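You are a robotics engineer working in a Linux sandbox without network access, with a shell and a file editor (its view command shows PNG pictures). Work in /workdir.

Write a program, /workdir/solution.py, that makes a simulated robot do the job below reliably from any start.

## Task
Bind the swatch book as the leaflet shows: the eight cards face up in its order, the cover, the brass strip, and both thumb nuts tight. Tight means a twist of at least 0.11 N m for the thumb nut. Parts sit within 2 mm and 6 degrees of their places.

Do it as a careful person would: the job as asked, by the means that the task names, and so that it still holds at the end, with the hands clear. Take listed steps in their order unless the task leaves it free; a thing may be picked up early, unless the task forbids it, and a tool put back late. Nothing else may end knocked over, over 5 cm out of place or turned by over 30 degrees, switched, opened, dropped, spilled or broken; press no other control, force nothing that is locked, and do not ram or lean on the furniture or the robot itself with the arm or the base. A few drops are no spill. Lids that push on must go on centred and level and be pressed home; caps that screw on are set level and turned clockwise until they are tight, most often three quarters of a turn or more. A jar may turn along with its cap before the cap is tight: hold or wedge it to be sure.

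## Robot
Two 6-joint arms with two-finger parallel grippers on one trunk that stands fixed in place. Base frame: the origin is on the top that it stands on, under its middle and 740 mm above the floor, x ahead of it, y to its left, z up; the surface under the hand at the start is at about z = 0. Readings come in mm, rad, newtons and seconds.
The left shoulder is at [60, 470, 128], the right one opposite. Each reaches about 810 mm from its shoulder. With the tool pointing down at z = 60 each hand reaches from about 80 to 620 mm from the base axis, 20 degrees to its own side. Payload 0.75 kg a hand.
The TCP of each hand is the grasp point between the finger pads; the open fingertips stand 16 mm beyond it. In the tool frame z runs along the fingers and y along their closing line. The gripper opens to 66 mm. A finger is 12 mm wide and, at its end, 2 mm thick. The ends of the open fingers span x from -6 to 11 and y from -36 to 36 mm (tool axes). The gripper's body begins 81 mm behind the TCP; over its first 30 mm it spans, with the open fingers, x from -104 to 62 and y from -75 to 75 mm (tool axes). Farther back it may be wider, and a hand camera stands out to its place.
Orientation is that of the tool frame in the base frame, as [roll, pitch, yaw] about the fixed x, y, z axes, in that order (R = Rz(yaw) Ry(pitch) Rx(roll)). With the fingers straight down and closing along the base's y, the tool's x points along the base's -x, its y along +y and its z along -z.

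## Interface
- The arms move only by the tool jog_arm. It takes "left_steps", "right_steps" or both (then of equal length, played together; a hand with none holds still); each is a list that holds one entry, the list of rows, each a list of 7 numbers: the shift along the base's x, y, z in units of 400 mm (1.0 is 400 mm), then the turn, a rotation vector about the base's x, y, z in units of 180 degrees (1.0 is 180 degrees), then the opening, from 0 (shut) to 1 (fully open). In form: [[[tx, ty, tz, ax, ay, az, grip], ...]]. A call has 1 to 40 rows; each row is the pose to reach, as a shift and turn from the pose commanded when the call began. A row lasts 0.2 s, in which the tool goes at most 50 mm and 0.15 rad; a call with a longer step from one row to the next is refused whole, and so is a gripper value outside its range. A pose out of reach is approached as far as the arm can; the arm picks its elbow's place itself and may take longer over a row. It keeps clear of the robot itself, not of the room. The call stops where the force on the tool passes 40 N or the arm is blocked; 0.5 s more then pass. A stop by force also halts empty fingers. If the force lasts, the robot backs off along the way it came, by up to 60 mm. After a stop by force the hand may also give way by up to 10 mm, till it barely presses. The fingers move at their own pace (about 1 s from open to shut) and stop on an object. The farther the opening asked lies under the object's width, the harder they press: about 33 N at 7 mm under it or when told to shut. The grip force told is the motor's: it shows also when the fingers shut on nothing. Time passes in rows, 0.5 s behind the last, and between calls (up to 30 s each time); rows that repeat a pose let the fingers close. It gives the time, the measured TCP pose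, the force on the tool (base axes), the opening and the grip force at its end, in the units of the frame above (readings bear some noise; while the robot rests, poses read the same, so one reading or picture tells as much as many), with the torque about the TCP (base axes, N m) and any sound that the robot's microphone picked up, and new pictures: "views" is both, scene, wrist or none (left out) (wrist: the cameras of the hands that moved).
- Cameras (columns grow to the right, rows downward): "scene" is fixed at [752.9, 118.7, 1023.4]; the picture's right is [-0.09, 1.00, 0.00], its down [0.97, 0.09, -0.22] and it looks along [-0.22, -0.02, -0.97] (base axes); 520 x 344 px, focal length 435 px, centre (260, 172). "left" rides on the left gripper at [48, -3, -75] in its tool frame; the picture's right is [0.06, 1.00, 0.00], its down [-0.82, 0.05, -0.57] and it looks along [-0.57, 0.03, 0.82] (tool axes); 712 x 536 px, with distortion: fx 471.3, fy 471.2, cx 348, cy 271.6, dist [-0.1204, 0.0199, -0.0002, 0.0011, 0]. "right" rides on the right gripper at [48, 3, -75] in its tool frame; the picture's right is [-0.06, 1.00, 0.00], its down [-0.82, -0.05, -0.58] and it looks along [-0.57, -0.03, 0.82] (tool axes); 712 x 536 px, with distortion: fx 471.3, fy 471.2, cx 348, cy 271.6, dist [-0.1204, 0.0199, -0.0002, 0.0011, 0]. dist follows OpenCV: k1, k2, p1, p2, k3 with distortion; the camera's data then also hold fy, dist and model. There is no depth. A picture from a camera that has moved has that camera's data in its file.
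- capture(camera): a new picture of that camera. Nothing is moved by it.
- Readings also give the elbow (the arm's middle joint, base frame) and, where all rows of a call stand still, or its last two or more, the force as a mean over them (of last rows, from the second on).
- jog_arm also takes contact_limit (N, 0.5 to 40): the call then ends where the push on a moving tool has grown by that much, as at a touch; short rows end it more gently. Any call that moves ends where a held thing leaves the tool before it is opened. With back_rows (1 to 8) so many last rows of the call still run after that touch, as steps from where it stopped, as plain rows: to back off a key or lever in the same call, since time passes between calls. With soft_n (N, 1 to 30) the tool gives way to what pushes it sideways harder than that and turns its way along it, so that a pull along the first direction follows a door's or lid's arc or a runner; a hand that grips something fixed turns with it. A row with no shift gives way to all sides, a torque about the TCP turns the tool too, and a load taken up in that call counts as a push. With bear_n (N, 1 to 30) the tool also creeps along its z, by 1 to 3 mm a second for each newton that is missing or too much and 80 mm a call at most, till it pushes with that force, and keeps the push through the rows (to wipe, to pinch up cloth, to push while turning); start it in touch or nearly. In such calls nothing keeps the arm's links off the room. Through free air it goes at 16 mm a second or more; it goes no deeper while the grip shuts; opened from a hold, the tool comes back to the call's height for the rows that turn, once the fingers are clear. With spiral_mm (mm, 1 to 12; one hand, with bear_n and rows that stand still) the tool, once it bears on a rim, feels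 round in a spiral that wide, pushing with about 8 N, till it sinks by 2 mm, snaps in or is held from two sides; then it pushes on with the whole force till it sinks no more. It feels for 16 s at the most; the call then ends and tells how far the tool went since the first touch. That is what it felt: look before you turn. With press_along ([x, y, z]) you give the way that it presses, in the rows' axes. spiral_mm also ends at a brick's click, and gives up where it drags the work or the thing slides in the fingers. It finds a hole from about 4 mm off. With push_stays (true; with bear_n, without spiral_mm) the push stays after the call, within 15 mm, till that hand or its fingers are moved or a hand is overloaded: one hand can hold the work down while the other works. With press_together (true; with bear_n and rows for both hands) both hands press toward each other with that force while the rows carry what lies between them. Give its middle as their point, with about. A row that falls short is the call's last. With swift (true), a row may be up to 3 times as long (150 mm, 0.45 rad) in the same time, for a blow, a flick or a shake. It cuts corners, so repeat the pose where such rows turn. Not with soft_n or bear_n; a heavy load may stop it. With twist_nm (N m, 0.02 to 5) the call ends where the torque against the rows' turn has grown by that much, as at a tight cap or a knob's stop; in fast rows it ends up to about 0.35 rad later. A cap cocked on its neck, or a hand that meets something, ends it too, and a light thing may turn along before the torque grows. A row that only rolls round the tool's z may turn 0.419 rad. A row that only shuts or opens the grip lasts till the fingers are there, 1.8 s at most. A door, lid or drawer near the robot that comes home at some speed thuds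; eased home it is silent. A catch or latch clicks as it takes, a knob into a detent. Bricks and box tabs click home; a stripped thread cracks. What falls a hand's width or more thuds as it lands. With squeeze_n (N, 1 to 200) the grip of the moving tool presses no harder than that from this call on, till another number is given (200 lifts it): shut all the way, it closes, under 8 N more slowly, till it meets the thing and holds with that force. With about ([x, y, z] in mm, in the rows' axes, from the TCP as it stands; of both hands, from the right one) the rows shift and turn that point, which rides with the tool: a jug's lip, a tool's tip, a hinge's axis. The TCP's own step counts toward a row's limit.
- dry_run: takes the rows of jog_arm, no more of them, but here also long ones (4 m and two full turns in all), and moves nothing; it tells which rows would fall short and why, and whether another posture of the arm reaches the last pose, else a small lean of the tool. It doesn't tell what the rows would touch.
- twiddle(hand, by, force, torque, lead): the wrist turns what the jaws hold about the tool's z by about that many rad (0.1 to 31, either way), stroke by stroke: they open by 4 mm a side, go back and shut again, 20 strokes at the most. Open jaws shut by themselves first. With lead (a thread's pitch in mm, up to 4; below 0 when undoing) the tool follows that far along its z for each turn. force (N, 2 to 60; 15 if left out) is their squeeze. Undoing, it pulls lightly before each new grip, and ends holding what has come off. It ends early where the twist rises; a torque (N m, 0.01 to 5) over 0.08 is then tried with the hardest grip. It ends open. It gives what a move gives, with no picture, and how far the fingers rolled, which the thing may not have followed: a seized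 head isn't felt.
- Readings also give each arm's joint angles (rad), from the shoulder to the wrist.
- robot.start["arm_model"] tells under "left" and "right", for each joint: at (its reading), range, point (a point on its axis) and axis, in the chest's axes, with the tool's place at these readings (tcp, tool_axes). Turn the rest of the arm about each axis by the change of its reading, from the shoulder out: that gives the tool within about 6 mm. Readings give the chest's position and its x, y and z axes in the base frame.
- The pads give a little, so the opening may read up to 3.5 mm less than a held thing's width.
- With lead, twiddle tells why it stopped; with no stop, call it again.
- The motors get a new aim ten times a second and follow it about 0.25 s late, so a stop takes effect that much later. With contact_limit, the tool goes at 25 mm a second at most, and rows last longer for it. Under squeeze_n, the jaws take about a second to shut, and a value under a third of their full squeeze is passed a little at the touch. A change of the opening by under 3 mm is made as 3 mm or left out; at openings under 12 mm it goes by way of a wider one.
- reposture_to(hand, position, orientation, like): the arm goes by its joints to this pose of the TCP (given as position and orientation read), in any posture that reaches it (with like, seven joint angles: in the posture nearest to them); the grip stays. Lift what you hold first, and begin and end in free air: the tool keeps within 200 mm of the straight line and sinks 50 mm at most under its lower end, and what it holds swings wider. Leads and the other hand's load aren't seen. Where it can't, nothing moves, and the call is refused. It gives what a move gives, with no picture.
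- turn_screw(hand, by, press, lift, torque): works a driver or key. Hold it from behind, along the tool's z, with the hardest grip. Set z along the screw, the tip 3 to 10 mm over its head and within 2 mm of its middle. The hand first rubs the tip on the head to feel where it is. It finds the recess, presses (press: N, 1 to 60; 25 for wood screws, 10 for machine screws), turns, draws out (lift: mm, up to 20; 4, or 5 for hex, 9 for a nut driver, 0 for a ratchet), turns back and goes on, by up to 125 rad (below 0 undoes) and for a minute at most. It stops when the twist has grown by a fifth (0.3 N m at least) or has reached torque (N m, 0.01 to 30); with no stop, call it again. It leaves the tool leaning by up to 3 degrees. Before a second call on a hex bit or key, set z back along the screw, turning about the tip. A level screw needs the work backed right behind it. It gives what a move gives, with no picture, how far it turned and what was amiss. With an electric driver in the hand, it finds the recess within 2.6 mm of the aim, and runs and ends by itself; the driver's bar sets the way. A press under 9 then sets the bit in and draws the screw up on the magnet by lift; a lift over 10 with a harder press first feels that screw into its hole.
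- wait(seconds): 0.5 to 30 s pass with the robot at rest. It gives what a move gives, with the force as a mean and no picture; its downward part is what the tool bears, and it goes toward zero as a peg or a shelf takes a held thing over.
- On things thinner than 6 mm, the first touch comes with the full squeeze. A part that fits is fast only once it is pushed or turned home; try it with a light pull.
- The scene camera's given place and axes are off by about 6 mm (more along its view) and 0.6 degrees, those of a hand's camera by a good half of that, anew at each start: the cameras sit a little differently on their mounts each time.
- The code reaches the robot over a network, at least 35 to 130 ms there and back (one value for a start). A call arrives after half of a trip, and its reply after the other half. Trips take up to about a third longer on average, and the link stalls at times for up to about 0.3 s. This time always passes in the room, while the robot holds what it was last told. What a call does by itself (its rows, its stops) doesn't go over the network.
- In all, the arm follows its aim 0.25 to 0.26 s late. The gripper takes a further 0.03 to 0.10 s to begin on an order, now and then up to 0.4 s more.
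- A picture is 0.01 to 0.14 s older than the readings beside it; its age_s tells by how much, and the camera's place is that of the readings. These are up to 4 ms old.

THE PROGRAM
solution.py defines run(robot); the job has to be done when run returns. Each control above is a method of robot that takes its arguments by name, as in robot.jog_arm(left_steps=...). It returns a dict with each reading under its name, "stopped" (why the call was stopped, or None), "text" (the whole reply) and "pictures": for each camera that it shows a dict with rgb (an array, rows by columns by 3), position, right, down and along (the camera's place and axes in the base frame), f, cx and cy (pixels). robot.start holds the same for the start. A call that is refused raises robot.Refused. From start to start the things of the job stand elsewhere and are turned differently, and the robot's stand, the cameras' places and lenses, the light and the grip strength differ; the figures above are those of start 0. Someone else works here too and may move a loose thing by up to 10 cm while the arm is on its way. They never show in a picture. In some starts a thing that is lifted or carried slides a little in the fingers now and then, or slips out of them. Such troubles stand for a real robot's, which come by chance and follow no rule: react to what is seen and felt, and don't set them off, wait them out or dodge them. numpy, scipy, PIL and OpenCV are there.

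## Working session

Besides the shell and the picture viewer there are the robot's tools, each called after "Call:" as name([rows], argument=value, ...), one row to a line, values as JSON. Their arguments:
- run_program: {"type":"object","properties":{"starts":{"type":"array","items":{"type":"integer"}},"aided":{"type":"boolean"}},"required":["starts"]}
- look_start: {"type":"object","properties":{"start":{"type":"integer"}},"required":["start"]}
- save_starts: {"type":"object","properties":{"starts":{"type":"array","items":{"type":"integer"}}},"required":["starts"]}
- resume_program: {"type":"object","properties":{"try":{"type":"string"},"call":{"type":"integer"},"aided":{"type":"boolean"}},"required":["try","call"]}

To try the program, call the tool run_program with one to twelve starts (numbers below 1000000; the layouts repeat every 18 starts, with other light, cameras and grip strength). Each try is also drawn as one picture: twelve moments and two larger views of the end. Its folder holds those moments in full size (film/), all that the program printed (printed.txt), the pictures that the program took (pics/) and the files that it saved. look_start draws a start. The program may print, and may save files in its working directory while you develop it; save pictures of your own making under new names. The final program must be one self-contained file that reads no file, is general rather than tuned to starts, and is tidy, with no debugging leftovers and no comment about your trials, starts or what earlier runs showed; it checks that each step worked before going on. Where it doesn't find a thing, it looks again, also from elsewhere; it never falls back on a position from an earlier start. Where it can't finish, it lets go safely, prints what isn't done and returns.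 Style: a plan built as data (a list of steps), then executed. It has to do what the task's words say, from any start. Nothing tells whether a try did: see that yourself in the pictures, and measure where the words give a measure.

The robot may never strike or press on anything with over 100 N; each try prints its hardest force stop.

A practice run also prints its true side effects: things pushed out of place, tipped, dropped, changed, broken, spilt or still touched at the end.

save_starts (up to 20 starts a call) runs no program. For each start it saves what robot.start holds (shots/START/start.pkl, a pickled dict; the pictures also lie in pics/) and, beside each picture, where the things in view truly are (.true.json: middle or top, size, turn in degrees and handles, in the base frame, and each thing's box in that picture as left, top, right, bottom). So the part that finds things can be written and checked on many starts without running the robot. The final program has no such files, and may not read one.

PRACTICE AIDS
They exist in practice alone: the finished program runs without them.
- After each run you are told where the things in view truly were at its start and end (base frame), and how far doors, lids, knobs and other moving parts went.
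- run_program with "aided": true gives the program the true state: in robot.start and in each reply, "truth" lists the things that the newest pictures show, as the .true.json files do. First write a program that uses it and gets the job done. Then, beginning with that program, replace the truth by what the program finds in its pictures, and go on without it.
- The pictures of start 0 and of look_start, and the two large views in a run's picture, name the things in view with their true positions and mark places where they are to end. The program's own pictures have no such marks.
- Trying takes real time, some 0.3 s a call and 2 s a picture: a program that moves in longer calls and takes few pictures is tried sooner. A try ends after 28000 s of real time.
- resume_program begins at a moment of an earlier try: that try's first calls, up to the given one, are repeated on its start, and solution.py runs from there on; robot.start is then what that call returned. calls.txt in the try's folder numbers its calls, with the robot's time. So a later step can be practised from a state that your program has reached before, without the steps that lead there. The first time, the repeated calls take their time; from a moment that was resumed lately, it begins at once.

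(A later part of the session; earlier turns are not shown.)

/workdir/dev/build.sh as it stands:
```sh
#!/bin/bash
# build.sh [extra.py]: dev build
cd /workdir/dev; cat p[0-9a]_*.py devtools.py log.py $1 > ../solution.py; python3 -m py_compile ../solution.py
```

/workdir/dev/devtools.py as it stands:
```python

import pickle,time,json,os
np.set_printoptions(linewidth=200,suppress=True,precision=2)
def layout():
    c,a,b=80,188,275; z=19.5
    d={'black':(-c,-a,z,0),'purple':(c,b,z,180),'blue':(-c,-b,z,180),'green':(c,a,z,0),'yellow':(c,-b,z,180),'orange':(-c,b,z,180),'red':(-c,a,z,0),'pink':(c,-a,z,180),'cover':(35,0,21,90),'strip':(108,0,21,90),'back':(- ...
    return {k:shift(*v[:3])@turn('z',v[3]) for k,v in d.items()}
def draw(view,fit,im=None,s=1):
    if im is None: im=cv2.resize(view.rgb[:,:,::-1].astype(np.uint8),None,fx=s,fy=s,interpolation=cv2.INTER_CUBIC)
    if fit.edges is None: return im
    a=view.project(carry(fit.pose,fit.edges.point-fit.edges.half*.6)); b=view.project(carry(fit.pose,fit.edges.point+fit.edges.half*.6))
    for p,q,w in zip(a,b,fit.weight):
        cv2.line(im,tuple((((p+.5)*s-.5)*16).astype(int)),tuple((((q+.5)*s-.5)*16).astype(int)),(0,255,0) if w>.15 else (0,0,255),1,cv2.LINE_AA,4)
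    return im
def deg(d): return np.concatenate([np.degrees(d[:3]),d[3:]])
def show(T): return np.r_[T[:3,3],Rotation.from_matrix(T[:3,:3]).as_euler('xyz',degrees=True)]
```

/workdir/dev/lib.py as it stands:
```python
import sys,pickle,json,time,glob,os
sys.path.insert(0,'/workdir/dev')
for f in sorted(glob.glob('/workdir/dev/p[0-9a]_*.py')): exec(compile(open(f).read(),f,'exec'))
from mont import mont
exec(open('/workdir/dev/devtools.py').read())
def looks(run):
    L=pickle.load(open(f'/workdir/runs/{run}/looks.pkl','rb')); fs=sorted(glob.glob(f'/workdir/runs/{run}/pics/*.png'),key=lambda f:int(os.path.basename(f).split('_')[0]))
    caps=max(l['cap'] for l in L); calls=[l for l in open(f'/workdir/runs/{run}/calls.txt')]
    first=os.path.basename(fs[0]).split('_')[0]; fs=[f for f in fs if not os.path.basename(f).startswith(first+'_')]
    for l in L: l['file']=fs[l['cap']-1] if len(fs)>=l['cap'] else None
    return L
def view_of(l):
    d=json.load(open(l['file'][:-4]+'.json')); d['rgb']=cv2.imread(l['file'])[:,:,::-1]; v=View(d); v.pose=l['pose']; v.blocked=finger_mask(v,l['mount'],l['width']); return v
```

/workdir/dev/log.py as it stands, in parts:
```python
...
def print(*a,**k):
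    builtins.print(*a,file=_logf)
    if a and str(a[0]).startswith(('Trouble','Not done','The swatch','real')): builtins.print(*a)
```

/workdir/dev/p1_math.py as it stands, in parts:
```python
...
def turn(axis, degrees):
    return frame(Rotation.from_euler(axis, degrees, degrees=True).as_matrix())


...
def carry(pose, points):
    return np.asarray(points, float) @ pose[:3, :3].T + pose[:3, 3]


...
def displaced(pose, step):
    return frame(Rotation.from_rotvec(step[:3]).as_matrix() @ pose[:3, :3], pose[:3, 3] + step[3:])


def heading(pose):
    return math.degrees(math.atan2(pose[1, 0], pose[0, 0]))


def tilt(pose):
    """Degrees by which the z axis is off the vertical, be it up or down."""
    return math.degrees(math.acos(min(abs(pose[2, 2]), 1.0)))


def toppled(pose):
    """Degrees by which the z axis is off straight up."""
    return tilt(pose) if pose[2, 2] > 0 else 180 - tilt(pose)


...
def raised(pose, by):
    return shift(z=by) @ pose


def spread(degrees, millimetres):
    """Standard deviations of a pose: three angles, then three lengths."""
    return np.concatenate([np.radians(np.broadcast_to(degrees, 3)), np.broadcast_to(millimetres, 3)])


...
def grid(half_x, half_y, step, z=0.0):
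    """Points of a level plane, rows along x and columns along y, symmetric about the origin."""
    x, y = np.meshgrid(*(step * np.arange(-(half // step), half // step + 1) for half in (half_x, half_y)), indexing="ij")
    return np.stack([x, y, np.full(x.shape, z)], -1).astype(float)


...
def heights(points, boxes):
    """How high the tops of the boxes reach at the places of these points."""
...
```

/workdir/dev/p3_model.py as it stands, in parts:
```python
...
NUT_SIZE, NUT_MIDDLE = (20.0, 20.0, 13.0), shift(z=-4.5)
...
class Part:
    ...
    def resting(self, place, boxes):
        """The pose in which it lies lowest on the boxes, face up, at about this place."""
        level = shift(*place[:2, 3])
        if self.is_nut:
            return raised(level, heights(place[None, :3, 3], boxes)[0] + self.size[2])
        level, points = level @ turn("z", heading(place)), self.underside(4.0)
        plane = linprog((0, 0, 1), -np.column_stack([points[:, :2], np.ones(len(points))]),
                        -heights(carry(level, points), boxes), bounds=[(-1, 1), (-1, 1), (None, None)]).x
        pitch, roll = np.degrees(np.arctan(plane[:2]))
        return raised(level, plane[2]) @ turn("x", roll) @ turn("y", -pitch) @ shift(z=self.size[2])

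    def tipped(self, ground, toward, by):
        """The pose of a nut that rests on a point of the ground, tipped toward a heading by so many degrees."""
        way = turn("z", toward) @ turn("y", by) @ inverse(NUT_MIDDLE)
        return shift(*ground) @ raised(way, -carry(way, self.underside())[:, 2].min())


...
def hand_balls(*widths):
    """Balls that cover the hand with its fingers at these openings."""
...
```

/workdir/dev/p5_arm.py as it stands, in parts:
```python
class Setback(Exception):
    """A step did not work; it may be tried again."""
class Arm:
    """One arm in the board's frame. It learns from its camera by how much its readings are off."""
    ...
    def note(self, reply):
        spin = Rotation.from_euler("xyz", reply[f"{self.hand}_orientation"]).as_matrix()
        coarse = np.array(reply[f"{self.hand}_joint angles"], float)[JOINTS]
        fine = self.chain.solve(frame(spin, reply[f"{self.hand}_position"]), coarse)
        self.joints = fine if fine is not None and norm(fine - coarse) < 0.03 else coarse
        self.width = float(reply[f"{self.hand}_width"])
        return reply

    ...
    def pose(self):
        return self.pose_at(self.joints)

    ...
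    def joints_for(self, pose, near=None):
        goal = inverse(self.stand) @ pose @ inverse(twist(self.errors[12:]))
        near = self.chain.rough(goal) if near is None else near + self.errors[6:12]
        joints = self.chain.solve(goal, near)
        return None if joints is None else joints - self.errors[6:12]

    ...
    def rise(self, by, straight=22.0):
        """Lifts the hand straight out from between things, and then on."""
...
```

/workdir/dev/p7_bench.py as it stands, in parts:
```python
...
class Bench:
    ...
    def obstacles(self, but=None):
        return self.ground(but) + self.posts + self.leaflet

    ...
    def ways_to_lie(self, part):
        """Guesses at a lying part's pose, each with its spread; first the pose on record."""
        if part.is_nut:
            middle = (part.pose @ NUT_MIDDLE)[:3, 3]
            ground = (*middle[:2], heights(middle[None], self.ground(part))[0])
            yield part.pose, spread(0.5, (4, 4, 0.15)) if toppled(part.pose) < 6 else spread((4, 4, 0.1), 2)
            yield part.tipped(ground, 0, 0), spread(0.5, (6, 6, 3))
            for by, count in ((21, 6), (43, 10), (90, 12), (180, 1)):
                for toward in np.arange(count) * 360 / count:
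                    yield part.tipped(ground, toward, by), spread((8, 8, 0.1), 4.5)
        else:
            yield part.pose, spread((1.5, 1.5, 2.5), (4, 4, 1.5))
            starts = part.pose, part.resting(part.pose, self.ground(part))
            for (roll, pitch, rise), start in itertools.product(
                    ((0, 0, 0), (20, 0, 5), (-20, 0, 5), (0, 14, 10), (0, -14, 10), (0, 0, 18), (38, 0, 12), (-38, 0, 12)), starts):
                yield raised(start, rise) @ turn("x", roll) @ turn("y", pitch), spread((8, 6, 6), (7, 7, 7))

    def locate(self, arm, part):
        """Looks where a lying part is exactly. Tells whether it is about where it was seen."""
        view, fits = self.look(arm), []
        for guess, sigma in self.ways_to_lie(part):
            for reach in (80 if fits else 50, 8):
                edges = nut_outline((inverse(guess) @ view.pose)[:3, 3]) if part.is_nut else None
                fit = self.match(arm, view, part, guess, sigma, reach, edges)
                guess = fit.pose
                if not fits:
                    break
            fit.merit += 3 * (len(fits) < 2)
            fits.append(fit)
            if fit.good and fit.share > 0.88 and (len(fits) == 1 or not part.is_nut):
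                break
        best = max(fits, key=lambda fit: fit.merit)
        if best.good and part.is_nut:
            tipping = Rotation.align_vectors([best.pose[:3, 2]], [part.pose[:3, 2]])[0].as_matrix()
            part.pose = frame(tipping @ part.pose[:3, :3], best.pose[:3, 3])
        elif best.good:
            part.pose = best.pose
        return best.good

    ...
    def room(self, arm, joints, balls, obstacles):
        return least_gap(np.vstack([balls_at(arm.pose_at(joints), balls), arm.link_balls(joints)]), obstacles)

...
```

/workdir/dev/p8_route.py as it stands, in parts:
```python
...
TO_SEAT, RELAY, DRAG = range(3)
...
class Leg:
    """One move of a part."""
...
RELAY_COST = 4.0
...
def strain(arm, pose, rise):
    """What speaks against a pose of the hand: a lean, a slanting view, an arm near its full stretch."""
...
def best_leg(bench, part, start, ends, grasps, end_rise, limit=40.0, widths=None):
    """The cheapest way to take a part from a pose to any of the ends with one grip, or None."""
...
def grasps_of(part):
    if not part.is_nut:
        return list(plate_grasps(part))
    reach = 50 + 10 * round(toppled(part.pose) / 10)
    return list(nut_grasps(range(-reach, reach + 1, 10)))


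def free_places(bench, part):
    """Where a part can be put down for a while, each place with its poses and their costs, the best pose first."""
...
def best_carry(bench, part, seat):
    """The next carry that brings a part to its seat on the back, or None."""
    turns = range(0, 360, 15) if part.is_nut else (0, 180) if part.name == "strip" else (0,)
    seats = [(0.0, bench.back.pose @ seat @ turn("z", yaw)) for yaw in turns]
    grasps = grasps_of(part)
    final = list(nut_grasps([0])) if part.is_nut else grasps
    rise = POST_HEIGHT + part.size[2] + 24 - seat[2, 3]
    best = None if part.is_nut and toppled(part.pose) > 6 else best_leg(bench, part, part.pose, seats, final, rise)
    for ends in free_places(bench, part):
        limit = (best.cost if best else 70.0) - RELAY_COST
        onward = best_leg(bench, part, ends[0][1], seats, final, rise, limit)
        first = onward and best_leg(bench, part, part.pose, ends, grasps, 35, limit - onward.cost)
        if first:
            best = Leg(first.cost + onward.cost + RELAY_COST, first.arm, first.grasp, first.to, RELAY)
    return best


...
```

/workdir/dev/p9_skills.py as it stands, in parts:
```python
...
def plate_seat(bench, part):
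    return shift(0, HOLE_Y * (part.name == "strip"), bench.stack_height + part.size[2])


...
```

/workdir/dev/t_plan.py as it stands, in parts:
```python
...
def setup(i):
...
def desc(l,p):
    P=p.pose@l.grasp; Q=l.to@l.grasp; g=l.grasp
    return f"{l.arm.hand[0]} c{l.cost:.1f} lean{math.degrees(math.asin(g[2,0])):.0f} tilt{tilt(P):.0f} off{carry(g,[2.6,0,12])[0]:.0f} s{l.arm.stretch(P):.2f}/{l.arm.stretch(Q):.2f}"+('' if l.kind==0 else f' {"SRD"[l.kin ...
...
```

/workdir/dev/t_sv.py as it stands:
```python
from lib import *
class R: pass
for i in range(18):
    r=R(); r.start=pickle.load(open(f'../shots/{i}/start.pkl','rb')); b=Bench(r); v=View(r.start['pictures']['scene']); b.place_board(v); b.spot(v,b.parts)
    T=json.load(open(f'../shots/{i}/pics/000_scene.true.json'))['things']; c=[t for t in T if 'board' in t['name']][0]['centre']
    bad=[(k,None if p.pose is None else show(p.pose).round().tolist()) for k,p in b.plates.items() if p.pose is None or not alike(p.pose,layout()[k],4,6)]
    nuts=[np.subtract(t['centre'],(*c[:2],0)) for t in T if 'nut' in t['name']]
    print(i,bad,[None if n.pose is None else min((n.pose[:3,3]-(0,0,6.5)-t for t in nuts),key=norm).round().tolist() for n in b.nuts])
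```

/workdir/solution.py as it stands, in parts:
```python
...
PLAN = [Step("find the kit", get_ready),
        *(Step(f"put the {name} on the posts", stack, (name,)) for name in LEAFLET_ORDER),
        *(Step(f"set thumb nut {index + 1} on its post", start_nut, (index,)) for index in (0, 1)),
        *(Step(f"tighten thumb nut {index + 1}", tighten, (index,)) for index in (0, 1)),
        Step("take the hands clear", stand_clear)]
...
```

```bash
cd /workdir/dev; cat > t_p1.py <<'E'
exec(open('t_plan.py').read().split("if __name__")[0])
for i in sys.argv[1:]:
    b=setup(i)
    for k,p in b.plates.items(): p.seat=plate_seat(b,p); p.pose=b.back.pose@p.seat
    n=max(b.nuts,key=lambda n:toppled(n.pose)); print(show(n.pose))
    for ends in free_places(b,n):
        l=best_leg(b,n,n.pose,ends,grasps_of(n),35,70); print(ends[0][1][:3,3], l and desc(l,n), l and toppled(l.to))
    ob,balls=b.obstacles(n),hand_balls(20,34); a=b.arms[1]; out=[]
    for c,g in grasps_of(n):
        s=strain(a,n.pose@g,45)
        if s<20:
            j=a.joints_for(n.pose@g)
            if j is not None: out.append((c+s,c,s,b.room(a,j,balls,ob),j[5],tilt(n.pose@g),heading(n.pose@g@turn('z',90)),math.degrees(math.asin(g[2,0]))))
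    out.sort(); print(np.array(out[:12]))
E
python3 t_p1.py 1 12
```

```text
[  -6.   -331.22   14.11   20.      0.      0.  ]
[  0.  -60.   22.4] r c2.3 lean30 tilt12 off-0 s0.84/0.92 0.0
[ 0.  60.  22.4] r c31.4 lean-70 tilt51 off-0 s0.86/0.98 17.999999999999986
[ -80.  -110.    22.4] r c0.8 lean10 tilt11 off-1 s0.76/0.93 0.0
[[   0.11    0.11    0.      1.5     2.11    0.      0.    -20.  ]
 [   0.11    0.11    0.      3.99   -1.02    0.   -180.     20.  ]
 [   0.15    0.11    0.04   -1.46    1.91    5.12   14.13  -20.  ]
 [   0.15    0.11    0.04    0.98   -0.82    5.12  165.87   20.  ]
 [   0.15    0.11    0.04    0.98   -1.23    5.12 -165.87   20.  ]
 [   0.15    0.11    0.04   -1.46    2.31    5.12  -14.13  -20.  ]
 [   0.19    0.03    0.16    1.63    1.94   10.      0.    -10.  ]
 [   0.21    0.03    0.18   -2.38    1.7    10.65   14.13  -10.  ]
 [   0.21    0.03    0.18   -2.38    2.18   10.65  -14.13  -10.  ]
 [   0.27    0.03    0.24   -2.3     1.44   12.35   28.48  -10.  ]
 [   0.27    0.03    0.24   -2.3     2.41   12.35  -28.48  -10.  ]
 [   0.28    0.11    0.17   -2.05   -1.44   10.16 -151.52   20.  ]]
[ 170.35 -133.     13.83    0.     42.      0.  ]
[  0.  -60.   22.4] r c15.4 lean80 tilt40 off1 s0.97/0.88 43.0
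[ 0.  60.  22.4] r c53.7 lean-90 tilt50 off-2 s0.93/0.97 43.0
[ -80.  -110.    22.4] r c15.4 lean80 tilt40 off1 s0.97/0.83 43.0
[[  5.1    1.78   3.33  -7.33  -2.93  45.59 -66.78  80.  ]
 [  5.96   2.     3.96 -20.99  -2.03  49.73 -78.74  90.  ]
 [  6.33   1.78   4.55  -0.28  -2.4   40.04 -78.74  80.  ]
 [  7.38   1.36   6.02  -4.96   2.89  45.67 -53.38  70.  ]
 [  8.1    4.78   3.33  -4.74  -2.94  45.59 -66.78  80.  ]
 [  8.96   5.     3.96 -19.25  -2.02  49.73 -78.74  90.  ]
 [  9.09   4.78   4.31   0.21  -2.4   40.04 -78.74  80.  ]
 [  9.42   1.78   7.64  -2.85   0.21  45.59 113.22 -80.  ]
 [ 10.11   4.36   5.75  -3.07   2.88  45.67 -53.38  70.  ]
 [ 10.76   1.78   8.98  -0.1    0.72  40.04 101.26 -80.  ]
 [ 11.69   2.     9.69  -1.41   1.08  49.73 101.26 -90.  ]
 [ 12.37   4.78   7.6   -0.96   0.21  45.59 113.22 -80.  ]]
```

```bash
cd /workdir/dev; python3 - <<'E'
def sub(f,a,b,n=1):
    s=open(f).read(); assert s.count(a)>=1,(f,a); open(f,'w').write(s.replace(a,b) if n==0 else s.replace(a,b,n))
sub('p8_route.py','''    best = None if part.is_nut and toppled(part.pose) > 6 else best_leg(bench, part, part.pose, seats, final, rise)
''','''    tipped = part.is_nut and toppled(part.pose) > 6
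    best = None if tipped else best_leg(bench, part, part.pose, seats, final, rise)
''')
sub('p8_route.py','''        first = onward and best_leg(bench, part, part.pose, ends, grasps, 35, limit - onward.cost)
        if first:
            best = Leg(first.cost + onward.cost + RELAY_COST, first.arm, first.grasp, first.to, RELAY)
''','''        rest = onward.cost if onward else 2 * RELAY_COST if tipped else 50.0
        first = best_leg(bench, part, part.pose, ends, grasps, 35, limit - rest) if rest < limit else None
        if first:
            best = Leg(first.cost + rest + RELAY_COST, first.arm, first.grasp, first.to, RELAY)
''')
sub('p3_model.py','''            return raised(level, heights(place[None, :3, 3], boxes)[0] + self.size[2])
''','''            return raised(level, heights(carry(level, grid(4, 4, 4).reshape(-1, 3)), boxes).max() + self.size[2])
''')
sub('p7_bench.py','''            middle = (part.pose @ NUT_MIDDLE)[:3, 3]
            ground = (*middle[:2], heights(middle[None], self.ground(part))[0])
            yield part.pose, spread(0.5, (4, 4, 0.15)) if toppled(part.pose) < 6 else spread((4, 4, 0.1), 2)
            yield part.tipped(ground, 0, 0), spread(0.5, (6, 6, 3))
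            for by, count in ((21, 6), (43, 10), (90, 12), (180, 1)):
                for toward in np.arange(count) * 360 / count:
                    yield part.tipped(ground, toward, by), spread((8, 8, 0.1), 4.5)
''','''            yield part.pose, spread(0.5, (4, 4, 0.15)) if toppled(part.pose) < 6 else spread((4, 4, 0.1), 2)
            middle = (part.pose @ NUT_MIDDLE)[:3, 3]
            levels = heights(grid(12, 12, 6).reshape(-1, 3) + middle, self.ground(part))
            for (by, count), level in itertools.product(((0, 1), (21, 6), (43, 10), (90, 12), (180, 1)), {min(levels), max(levels)}):
                for toward in np.arange(count) * 360 / count:
                    yield part.tipped((*middle[:2], level), toward, by), spread((8, 8, 0.1), 4.5) if by else spread(0.5, (6, 6, 3))
''')
sub('p7_bench.py',"            fit.merit += 3 * (len(fits) < 2)\n","            fit.merit += 3 * (not fits or toppled(fit.pose) < 3)\n")
E
python3 t_sv.py | cut -c1-80 | tr '\n' ' '; echo; (for i in 1 12; do echo $i; done) | xargs -P 6 -n 1 python3 t_plan.py
cat > drops.py <<'E'

# dev only: make the fingers open by chance while carrying
import random
DROP={'p':0.6,'left':None,'done':set(),'rng':None}
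_jog=Arm.jog
def jog(self,steps,**o):
    fr=sys._getframe(1); names=[]
    while fr: names.append(fr.f_code.co_name); fr=fr.f_back
    if self.held is None or 'put_aside' in names or 'stand_clear' in names or names[0]=='set_opening':
        if self.held is None: DROP['left']=None
        return _jog(self,steps,**o)
    R=DROP['rng']=DROP['rng'] or random.Random(int(abs(self.robot.start['left_position'][0]*1000+self.robot.start['right_position'][1]*77)))
    if DROP['left'] is None:
        DROP['left']=(R.choice(['swing']*3+['come_down']),R.random()**0.5) if self.held.name not in DROP['done'] and R.random()<(1.0 if self.held.is_nut else DROP['p']) else ('never',0)
    where,share=DROP['left']
    if where not in names or (where=='swing' and len(steps)<4): return _jog(self,steps,**o)
    k=int(share*len(steps)); steps=steps[:k+3]; wide=min(66,self.width+8)/66
    rows=[[*map(float,s[3:]/400),*map(float,s[:3]/math.pi),wide if i>=k else 0.0] for i,s in enumerate(steps)]
    self.note(self.robot.jog_arm(**{f"{self.hand}_steps":[rows]})); self.aim=displaced(self.aim,steps[-1])
    DROP['done'].add(self.held.name); DROP['left']=None
    print('DROPPED',self.held.name,where,show(self.pose@self.grip))
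    self.opening=wide*66; self.jog=None; del self.jog
    _jog(self,[np.zeros(6)]*2); self.rise_after=True; h=self.held; self.held=None; self.rise(15); self.held=h; self.opening=0.0
    raise Setback('synthetic drop')
Arm.jog=jog
PLAN[13:]=[]
E
./build.sh drops.py
```

```text
0 [] [[-1.0, 2.0, -0.0], [-5.0, 0.0, -0.0]] 1 [] [[-0.0, -2.0, -0.0], [0.0, -4.0, -2.0]] 2 [] [[-0.0, 0.0, -0.0], [-2.0, 0.0, -0.0]] 3 [] [[0.0, 0.0, -0.0], [0.0, 0.0, -0.0]] 4 [] [[-1.0, 1.0, -0.0], [-0.0, 0.0, -0.0]] 5 [] [[0.0, 0.0, -0.0], [-1.0, 0.0, -0.0]] 6 [] [[3.0, 0.0, -0.0], [2.0, 0.0, -0.0]] 7 [] [[-1.0, 1.0, -0.0], [4.0, 0.0, -0.0]] 8 [] [[-2.0, 0.0, -0.0], [-1.0, 0.0, -0.0]] 9 [] [[-0.0, 0.0, -0.0], [2.0, 0.0, -0.0]] 10 [] [[-1.0, 0.0, -0.0], [0.0, 0.0, -0.0]] 11 [] [[-2.0, -0.0, -0.0], [-4.0, 0.0, -0.0]] 12 [] [[-1.0, 1.0, -0.0], [4.0, 0.0, -2.0]] 13 [] [[-1.0, 2.0, -0.0], [-0.0, 0.0, -0.0]] 14 [] [[0.0, 0.0, -0.0], [-2.0, -1.0, -0.0]] 15 [] [[0.0, 0.0, -0.0], [5.0, -6.0, -10.0]] 16 [] [[0.0, -0.0, -0.0], [-1.0, -1.0, -0.0]] 17 [] [[0.0, 1.0, -0.0], [-1.0, -1.0, -0.0]] 
12 8.6s
   nut: r c27.4 lean80 tilt40 off1 s0.97/0.83 R via[ -80. -107.] t43 ht39 | l c6.4 lean30 tilt13 off1 s0.90/0.92 R via[ 0. 60.] t0 ht30 | l c0.0 lean-0 tilt0 off-2 s0.85/0.88 | 
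1 9.6s
   nut: r c12.8 lean10 tilt11 off-1 s0.76/0.93 R via[ -80. -110.] t0 ht10 | l c4.7 lean10 tilt10 off-1 s0.93/0.91 R via[ 0. 60.] t0 ht10 | l c0.0 lean-0 tilt0 off-2 s0.85/0.88 | 
   nut: l c11.9 lean40 tilt40 off1 s0.96/0.84 R via[ 0. 60.] t0 ht40 | l c0.0 lean-0 tilt0 off-2 s0.85/0.78 | 
```

```bash
cd /workdir/dev; ls; wc -l p[0-9a]_*.py devtools.py log.py drops.py; cat build.sh; cat p0_*.py p1_*.py
```

```text
bak030
build.sh
devtools.py
drops.py
f.pkl
g.pkl
g2.pkl
geo.py
lib.py
log.py
mont.py
old
p1_math.py
p2_vision.py
p3_model.py
p4_kin.py
p5_arm.py
p6_survey.py
p7_bench.py
p8_route.py
p9_skills.py
pa_plan.py
t_hand.py
t_nut.py
t_nut2.py
t_nut3.py
t_nut4.py
t_p1.py
t_plan.py
t_rest.py
t_survey.py
t_sv.py
true.pkl
x1.py
x10.py
x2.py
x3.py
x4.py
x5.py
x6.py
x7.py
x8.py
x9.py
xr.py
  126 p1_math.py
  257 p2_vision.py
  210 p3_model.py
   61 p4_kin.py
  254 p5_arm.py
  144 p6_survey.py
  257 p7_bench.py
  193 p8_route.py
  271 p9_skills.py
   81 pa_plan.py
   16 devtools.py
  100 log.py
   26 drops.py
 1996 total
#!/bin/bash
# build.sh [extra.py]: dev build
cd /workdir/dev; cat p[0-9a]_*.py devtools.py log.py $1 > ../solution.py; python3 -m py_compile ../solution.py
import itertools
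import math
from dataclasses import dataclass

import cv2
import numpy as np
from numpy.linalg import inv as inverse
from scipy.optimize import linprog
from scipy.spatial.transform import Rotation


# ---------------------------------------------------------------------------
# Rigid transforms (4 x 4, millimetres)
# ---------------------------------------------------------------------------

def frame(rotation=None, origin=(0, 0, 0)):
    pose = np.eye(4)
    if rotation is not None:
        pose[:3, :3] = rotation
    pose[:3, 3] = origin
    return pose


def framed(axes, origin):
    """The pose with these three axes, squared up."""
    return frame(Rotation.from_matrix(np.array(axes, float).T).as_matrix(), origin)


def shift(x=0.0, y=0.0, z=0.0):
    return frame(origin=(x, y, z))


def turn(axis, degrees):
    return frame(Rotation.from_euler(axis, degrees, degrees=True).as_matrix())


def twist(step):
    """The pose made of a rotation vector and a shift."""
    return frame(Rotation.from_rotvec(step[:3]).as_matrix(), step[3:])


def untwist(pose):
    return np.concatenate([Rotation.from_matrix(pose[:3, :3]).as_rotvec(), pose[:3, 3]])


def carry(pose, points):
    return np.asarray(points, float) @ pose[:3, :3].T + pose[:3, 3]


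def gap(pose, goal):
    """Turn and shift from pose to goal, in the axes that both are given in."""
    spin = Rotation.from_matrix(goal[:3, :3] @ pose[:3, :3].T).as_rotvec()
    return np.concatenate([spin, goal[:3, 3] - pose[:3, 3]])


def displaced(pose, step):
    return frame(Rotation.from_rotvec(step[:3]).as_matrix() @ pose[:3, :3], pose[:3, 3] + step[3:])


def heading(pose):
    return math.degrees(math.atan2(pose[1, 0], pose[0, 0]))


def tilt(pose):
    """Degrees by which the z axis is off the vertical, be it up or down."""
    return math.degrees(math.acos(min(abs(pose[2, 2]), 1.0)))


def toppled(pose):
    """Degrees by which the z axis is off straight up."""
    return tilt(pose) if pose[2, 2] > 0 else 180 - tilt(pose)


def alike(pose, other, degrees, millimetres):
    apart = gap(pose, other)
    return norm(apart[:3]) < math.radians(degrees) and norm(apart[3:]) < millimetres


def raised(pose, by):
    return shift(z=by) @ pose


def spread(degrees, millimetres):
    """Standard deviations of a pose: three angles, then three lengths."""
    return np.concatenate([np.radians(np.broadcast_to(degrees, 3)), np.broadcast_to(millimetres, 3)])


def ramp(value, low, high):
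    return np.clip((value - low) / (high - low), 0.0, 1.0)


def norm(vector):
    return float(np.linalg.norm(vector))


def grid(half_x, half_y, step, z=0.0):
    """Points of a level plane, rows along x and columns along y, symmetric about the origin."""
    x, y = np.meshgrid(*(step * np.arange(-(half // step), half // step + 1) for half in (half_x, half_y)), indexing="ij")
    return np.stack([x, y, np.full(x.shape, z)], -1).astype(float)


def within(points, half, margin=0.0):
    return np.all(np.abs(points[..., :2]) < np.add(half[:2], margin), -1)


def covered(points, boxes, margin):
    return np.any([within(carry(inverse(pose), points), half, margin) for pose, half in boxes], 0)


def heights(points, boxes):
    """How high the tops of the boxes reach at the places of these points."""
    tops = np.zeros(len(points))
    for pose, half in boxes:
        top = pose @ shift(z=half[2])
        z = top[2, 3] - (points[:, :2] - top[:2, 3]) @ top[:2, 2] / max(top[2, 2], 0.3)
        over = within(carry(inverse(top), np.column_stack([points[:, :2], z])), half)
        tops = np.where(over, np.maximum(tops, z), tops)
    return tops


def least_gap(balls, boxes):
    """The room between balls (x, y, z, radius) and boxes (pose of the middle, half sizes); below 0 they overlap."""
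    backs, halves = inverse(np.array([pose for pose, _ in boxes])), np.array([half for _, half in boxes])
    beyond = np.abs(balls[:, :3] @ backs[:, :3, :3].transpose(0, 2, 1) + backs[:, None, :3, 3]) - halves[:, None]
    distance = np.linalg.norm(beyond.clip(min=0), axis=2) + beyond.max(2).clip(max=0)
    return float(np.min(distance - balls[:, 3]))cat: 'p0_*.py': No such file or directory
```

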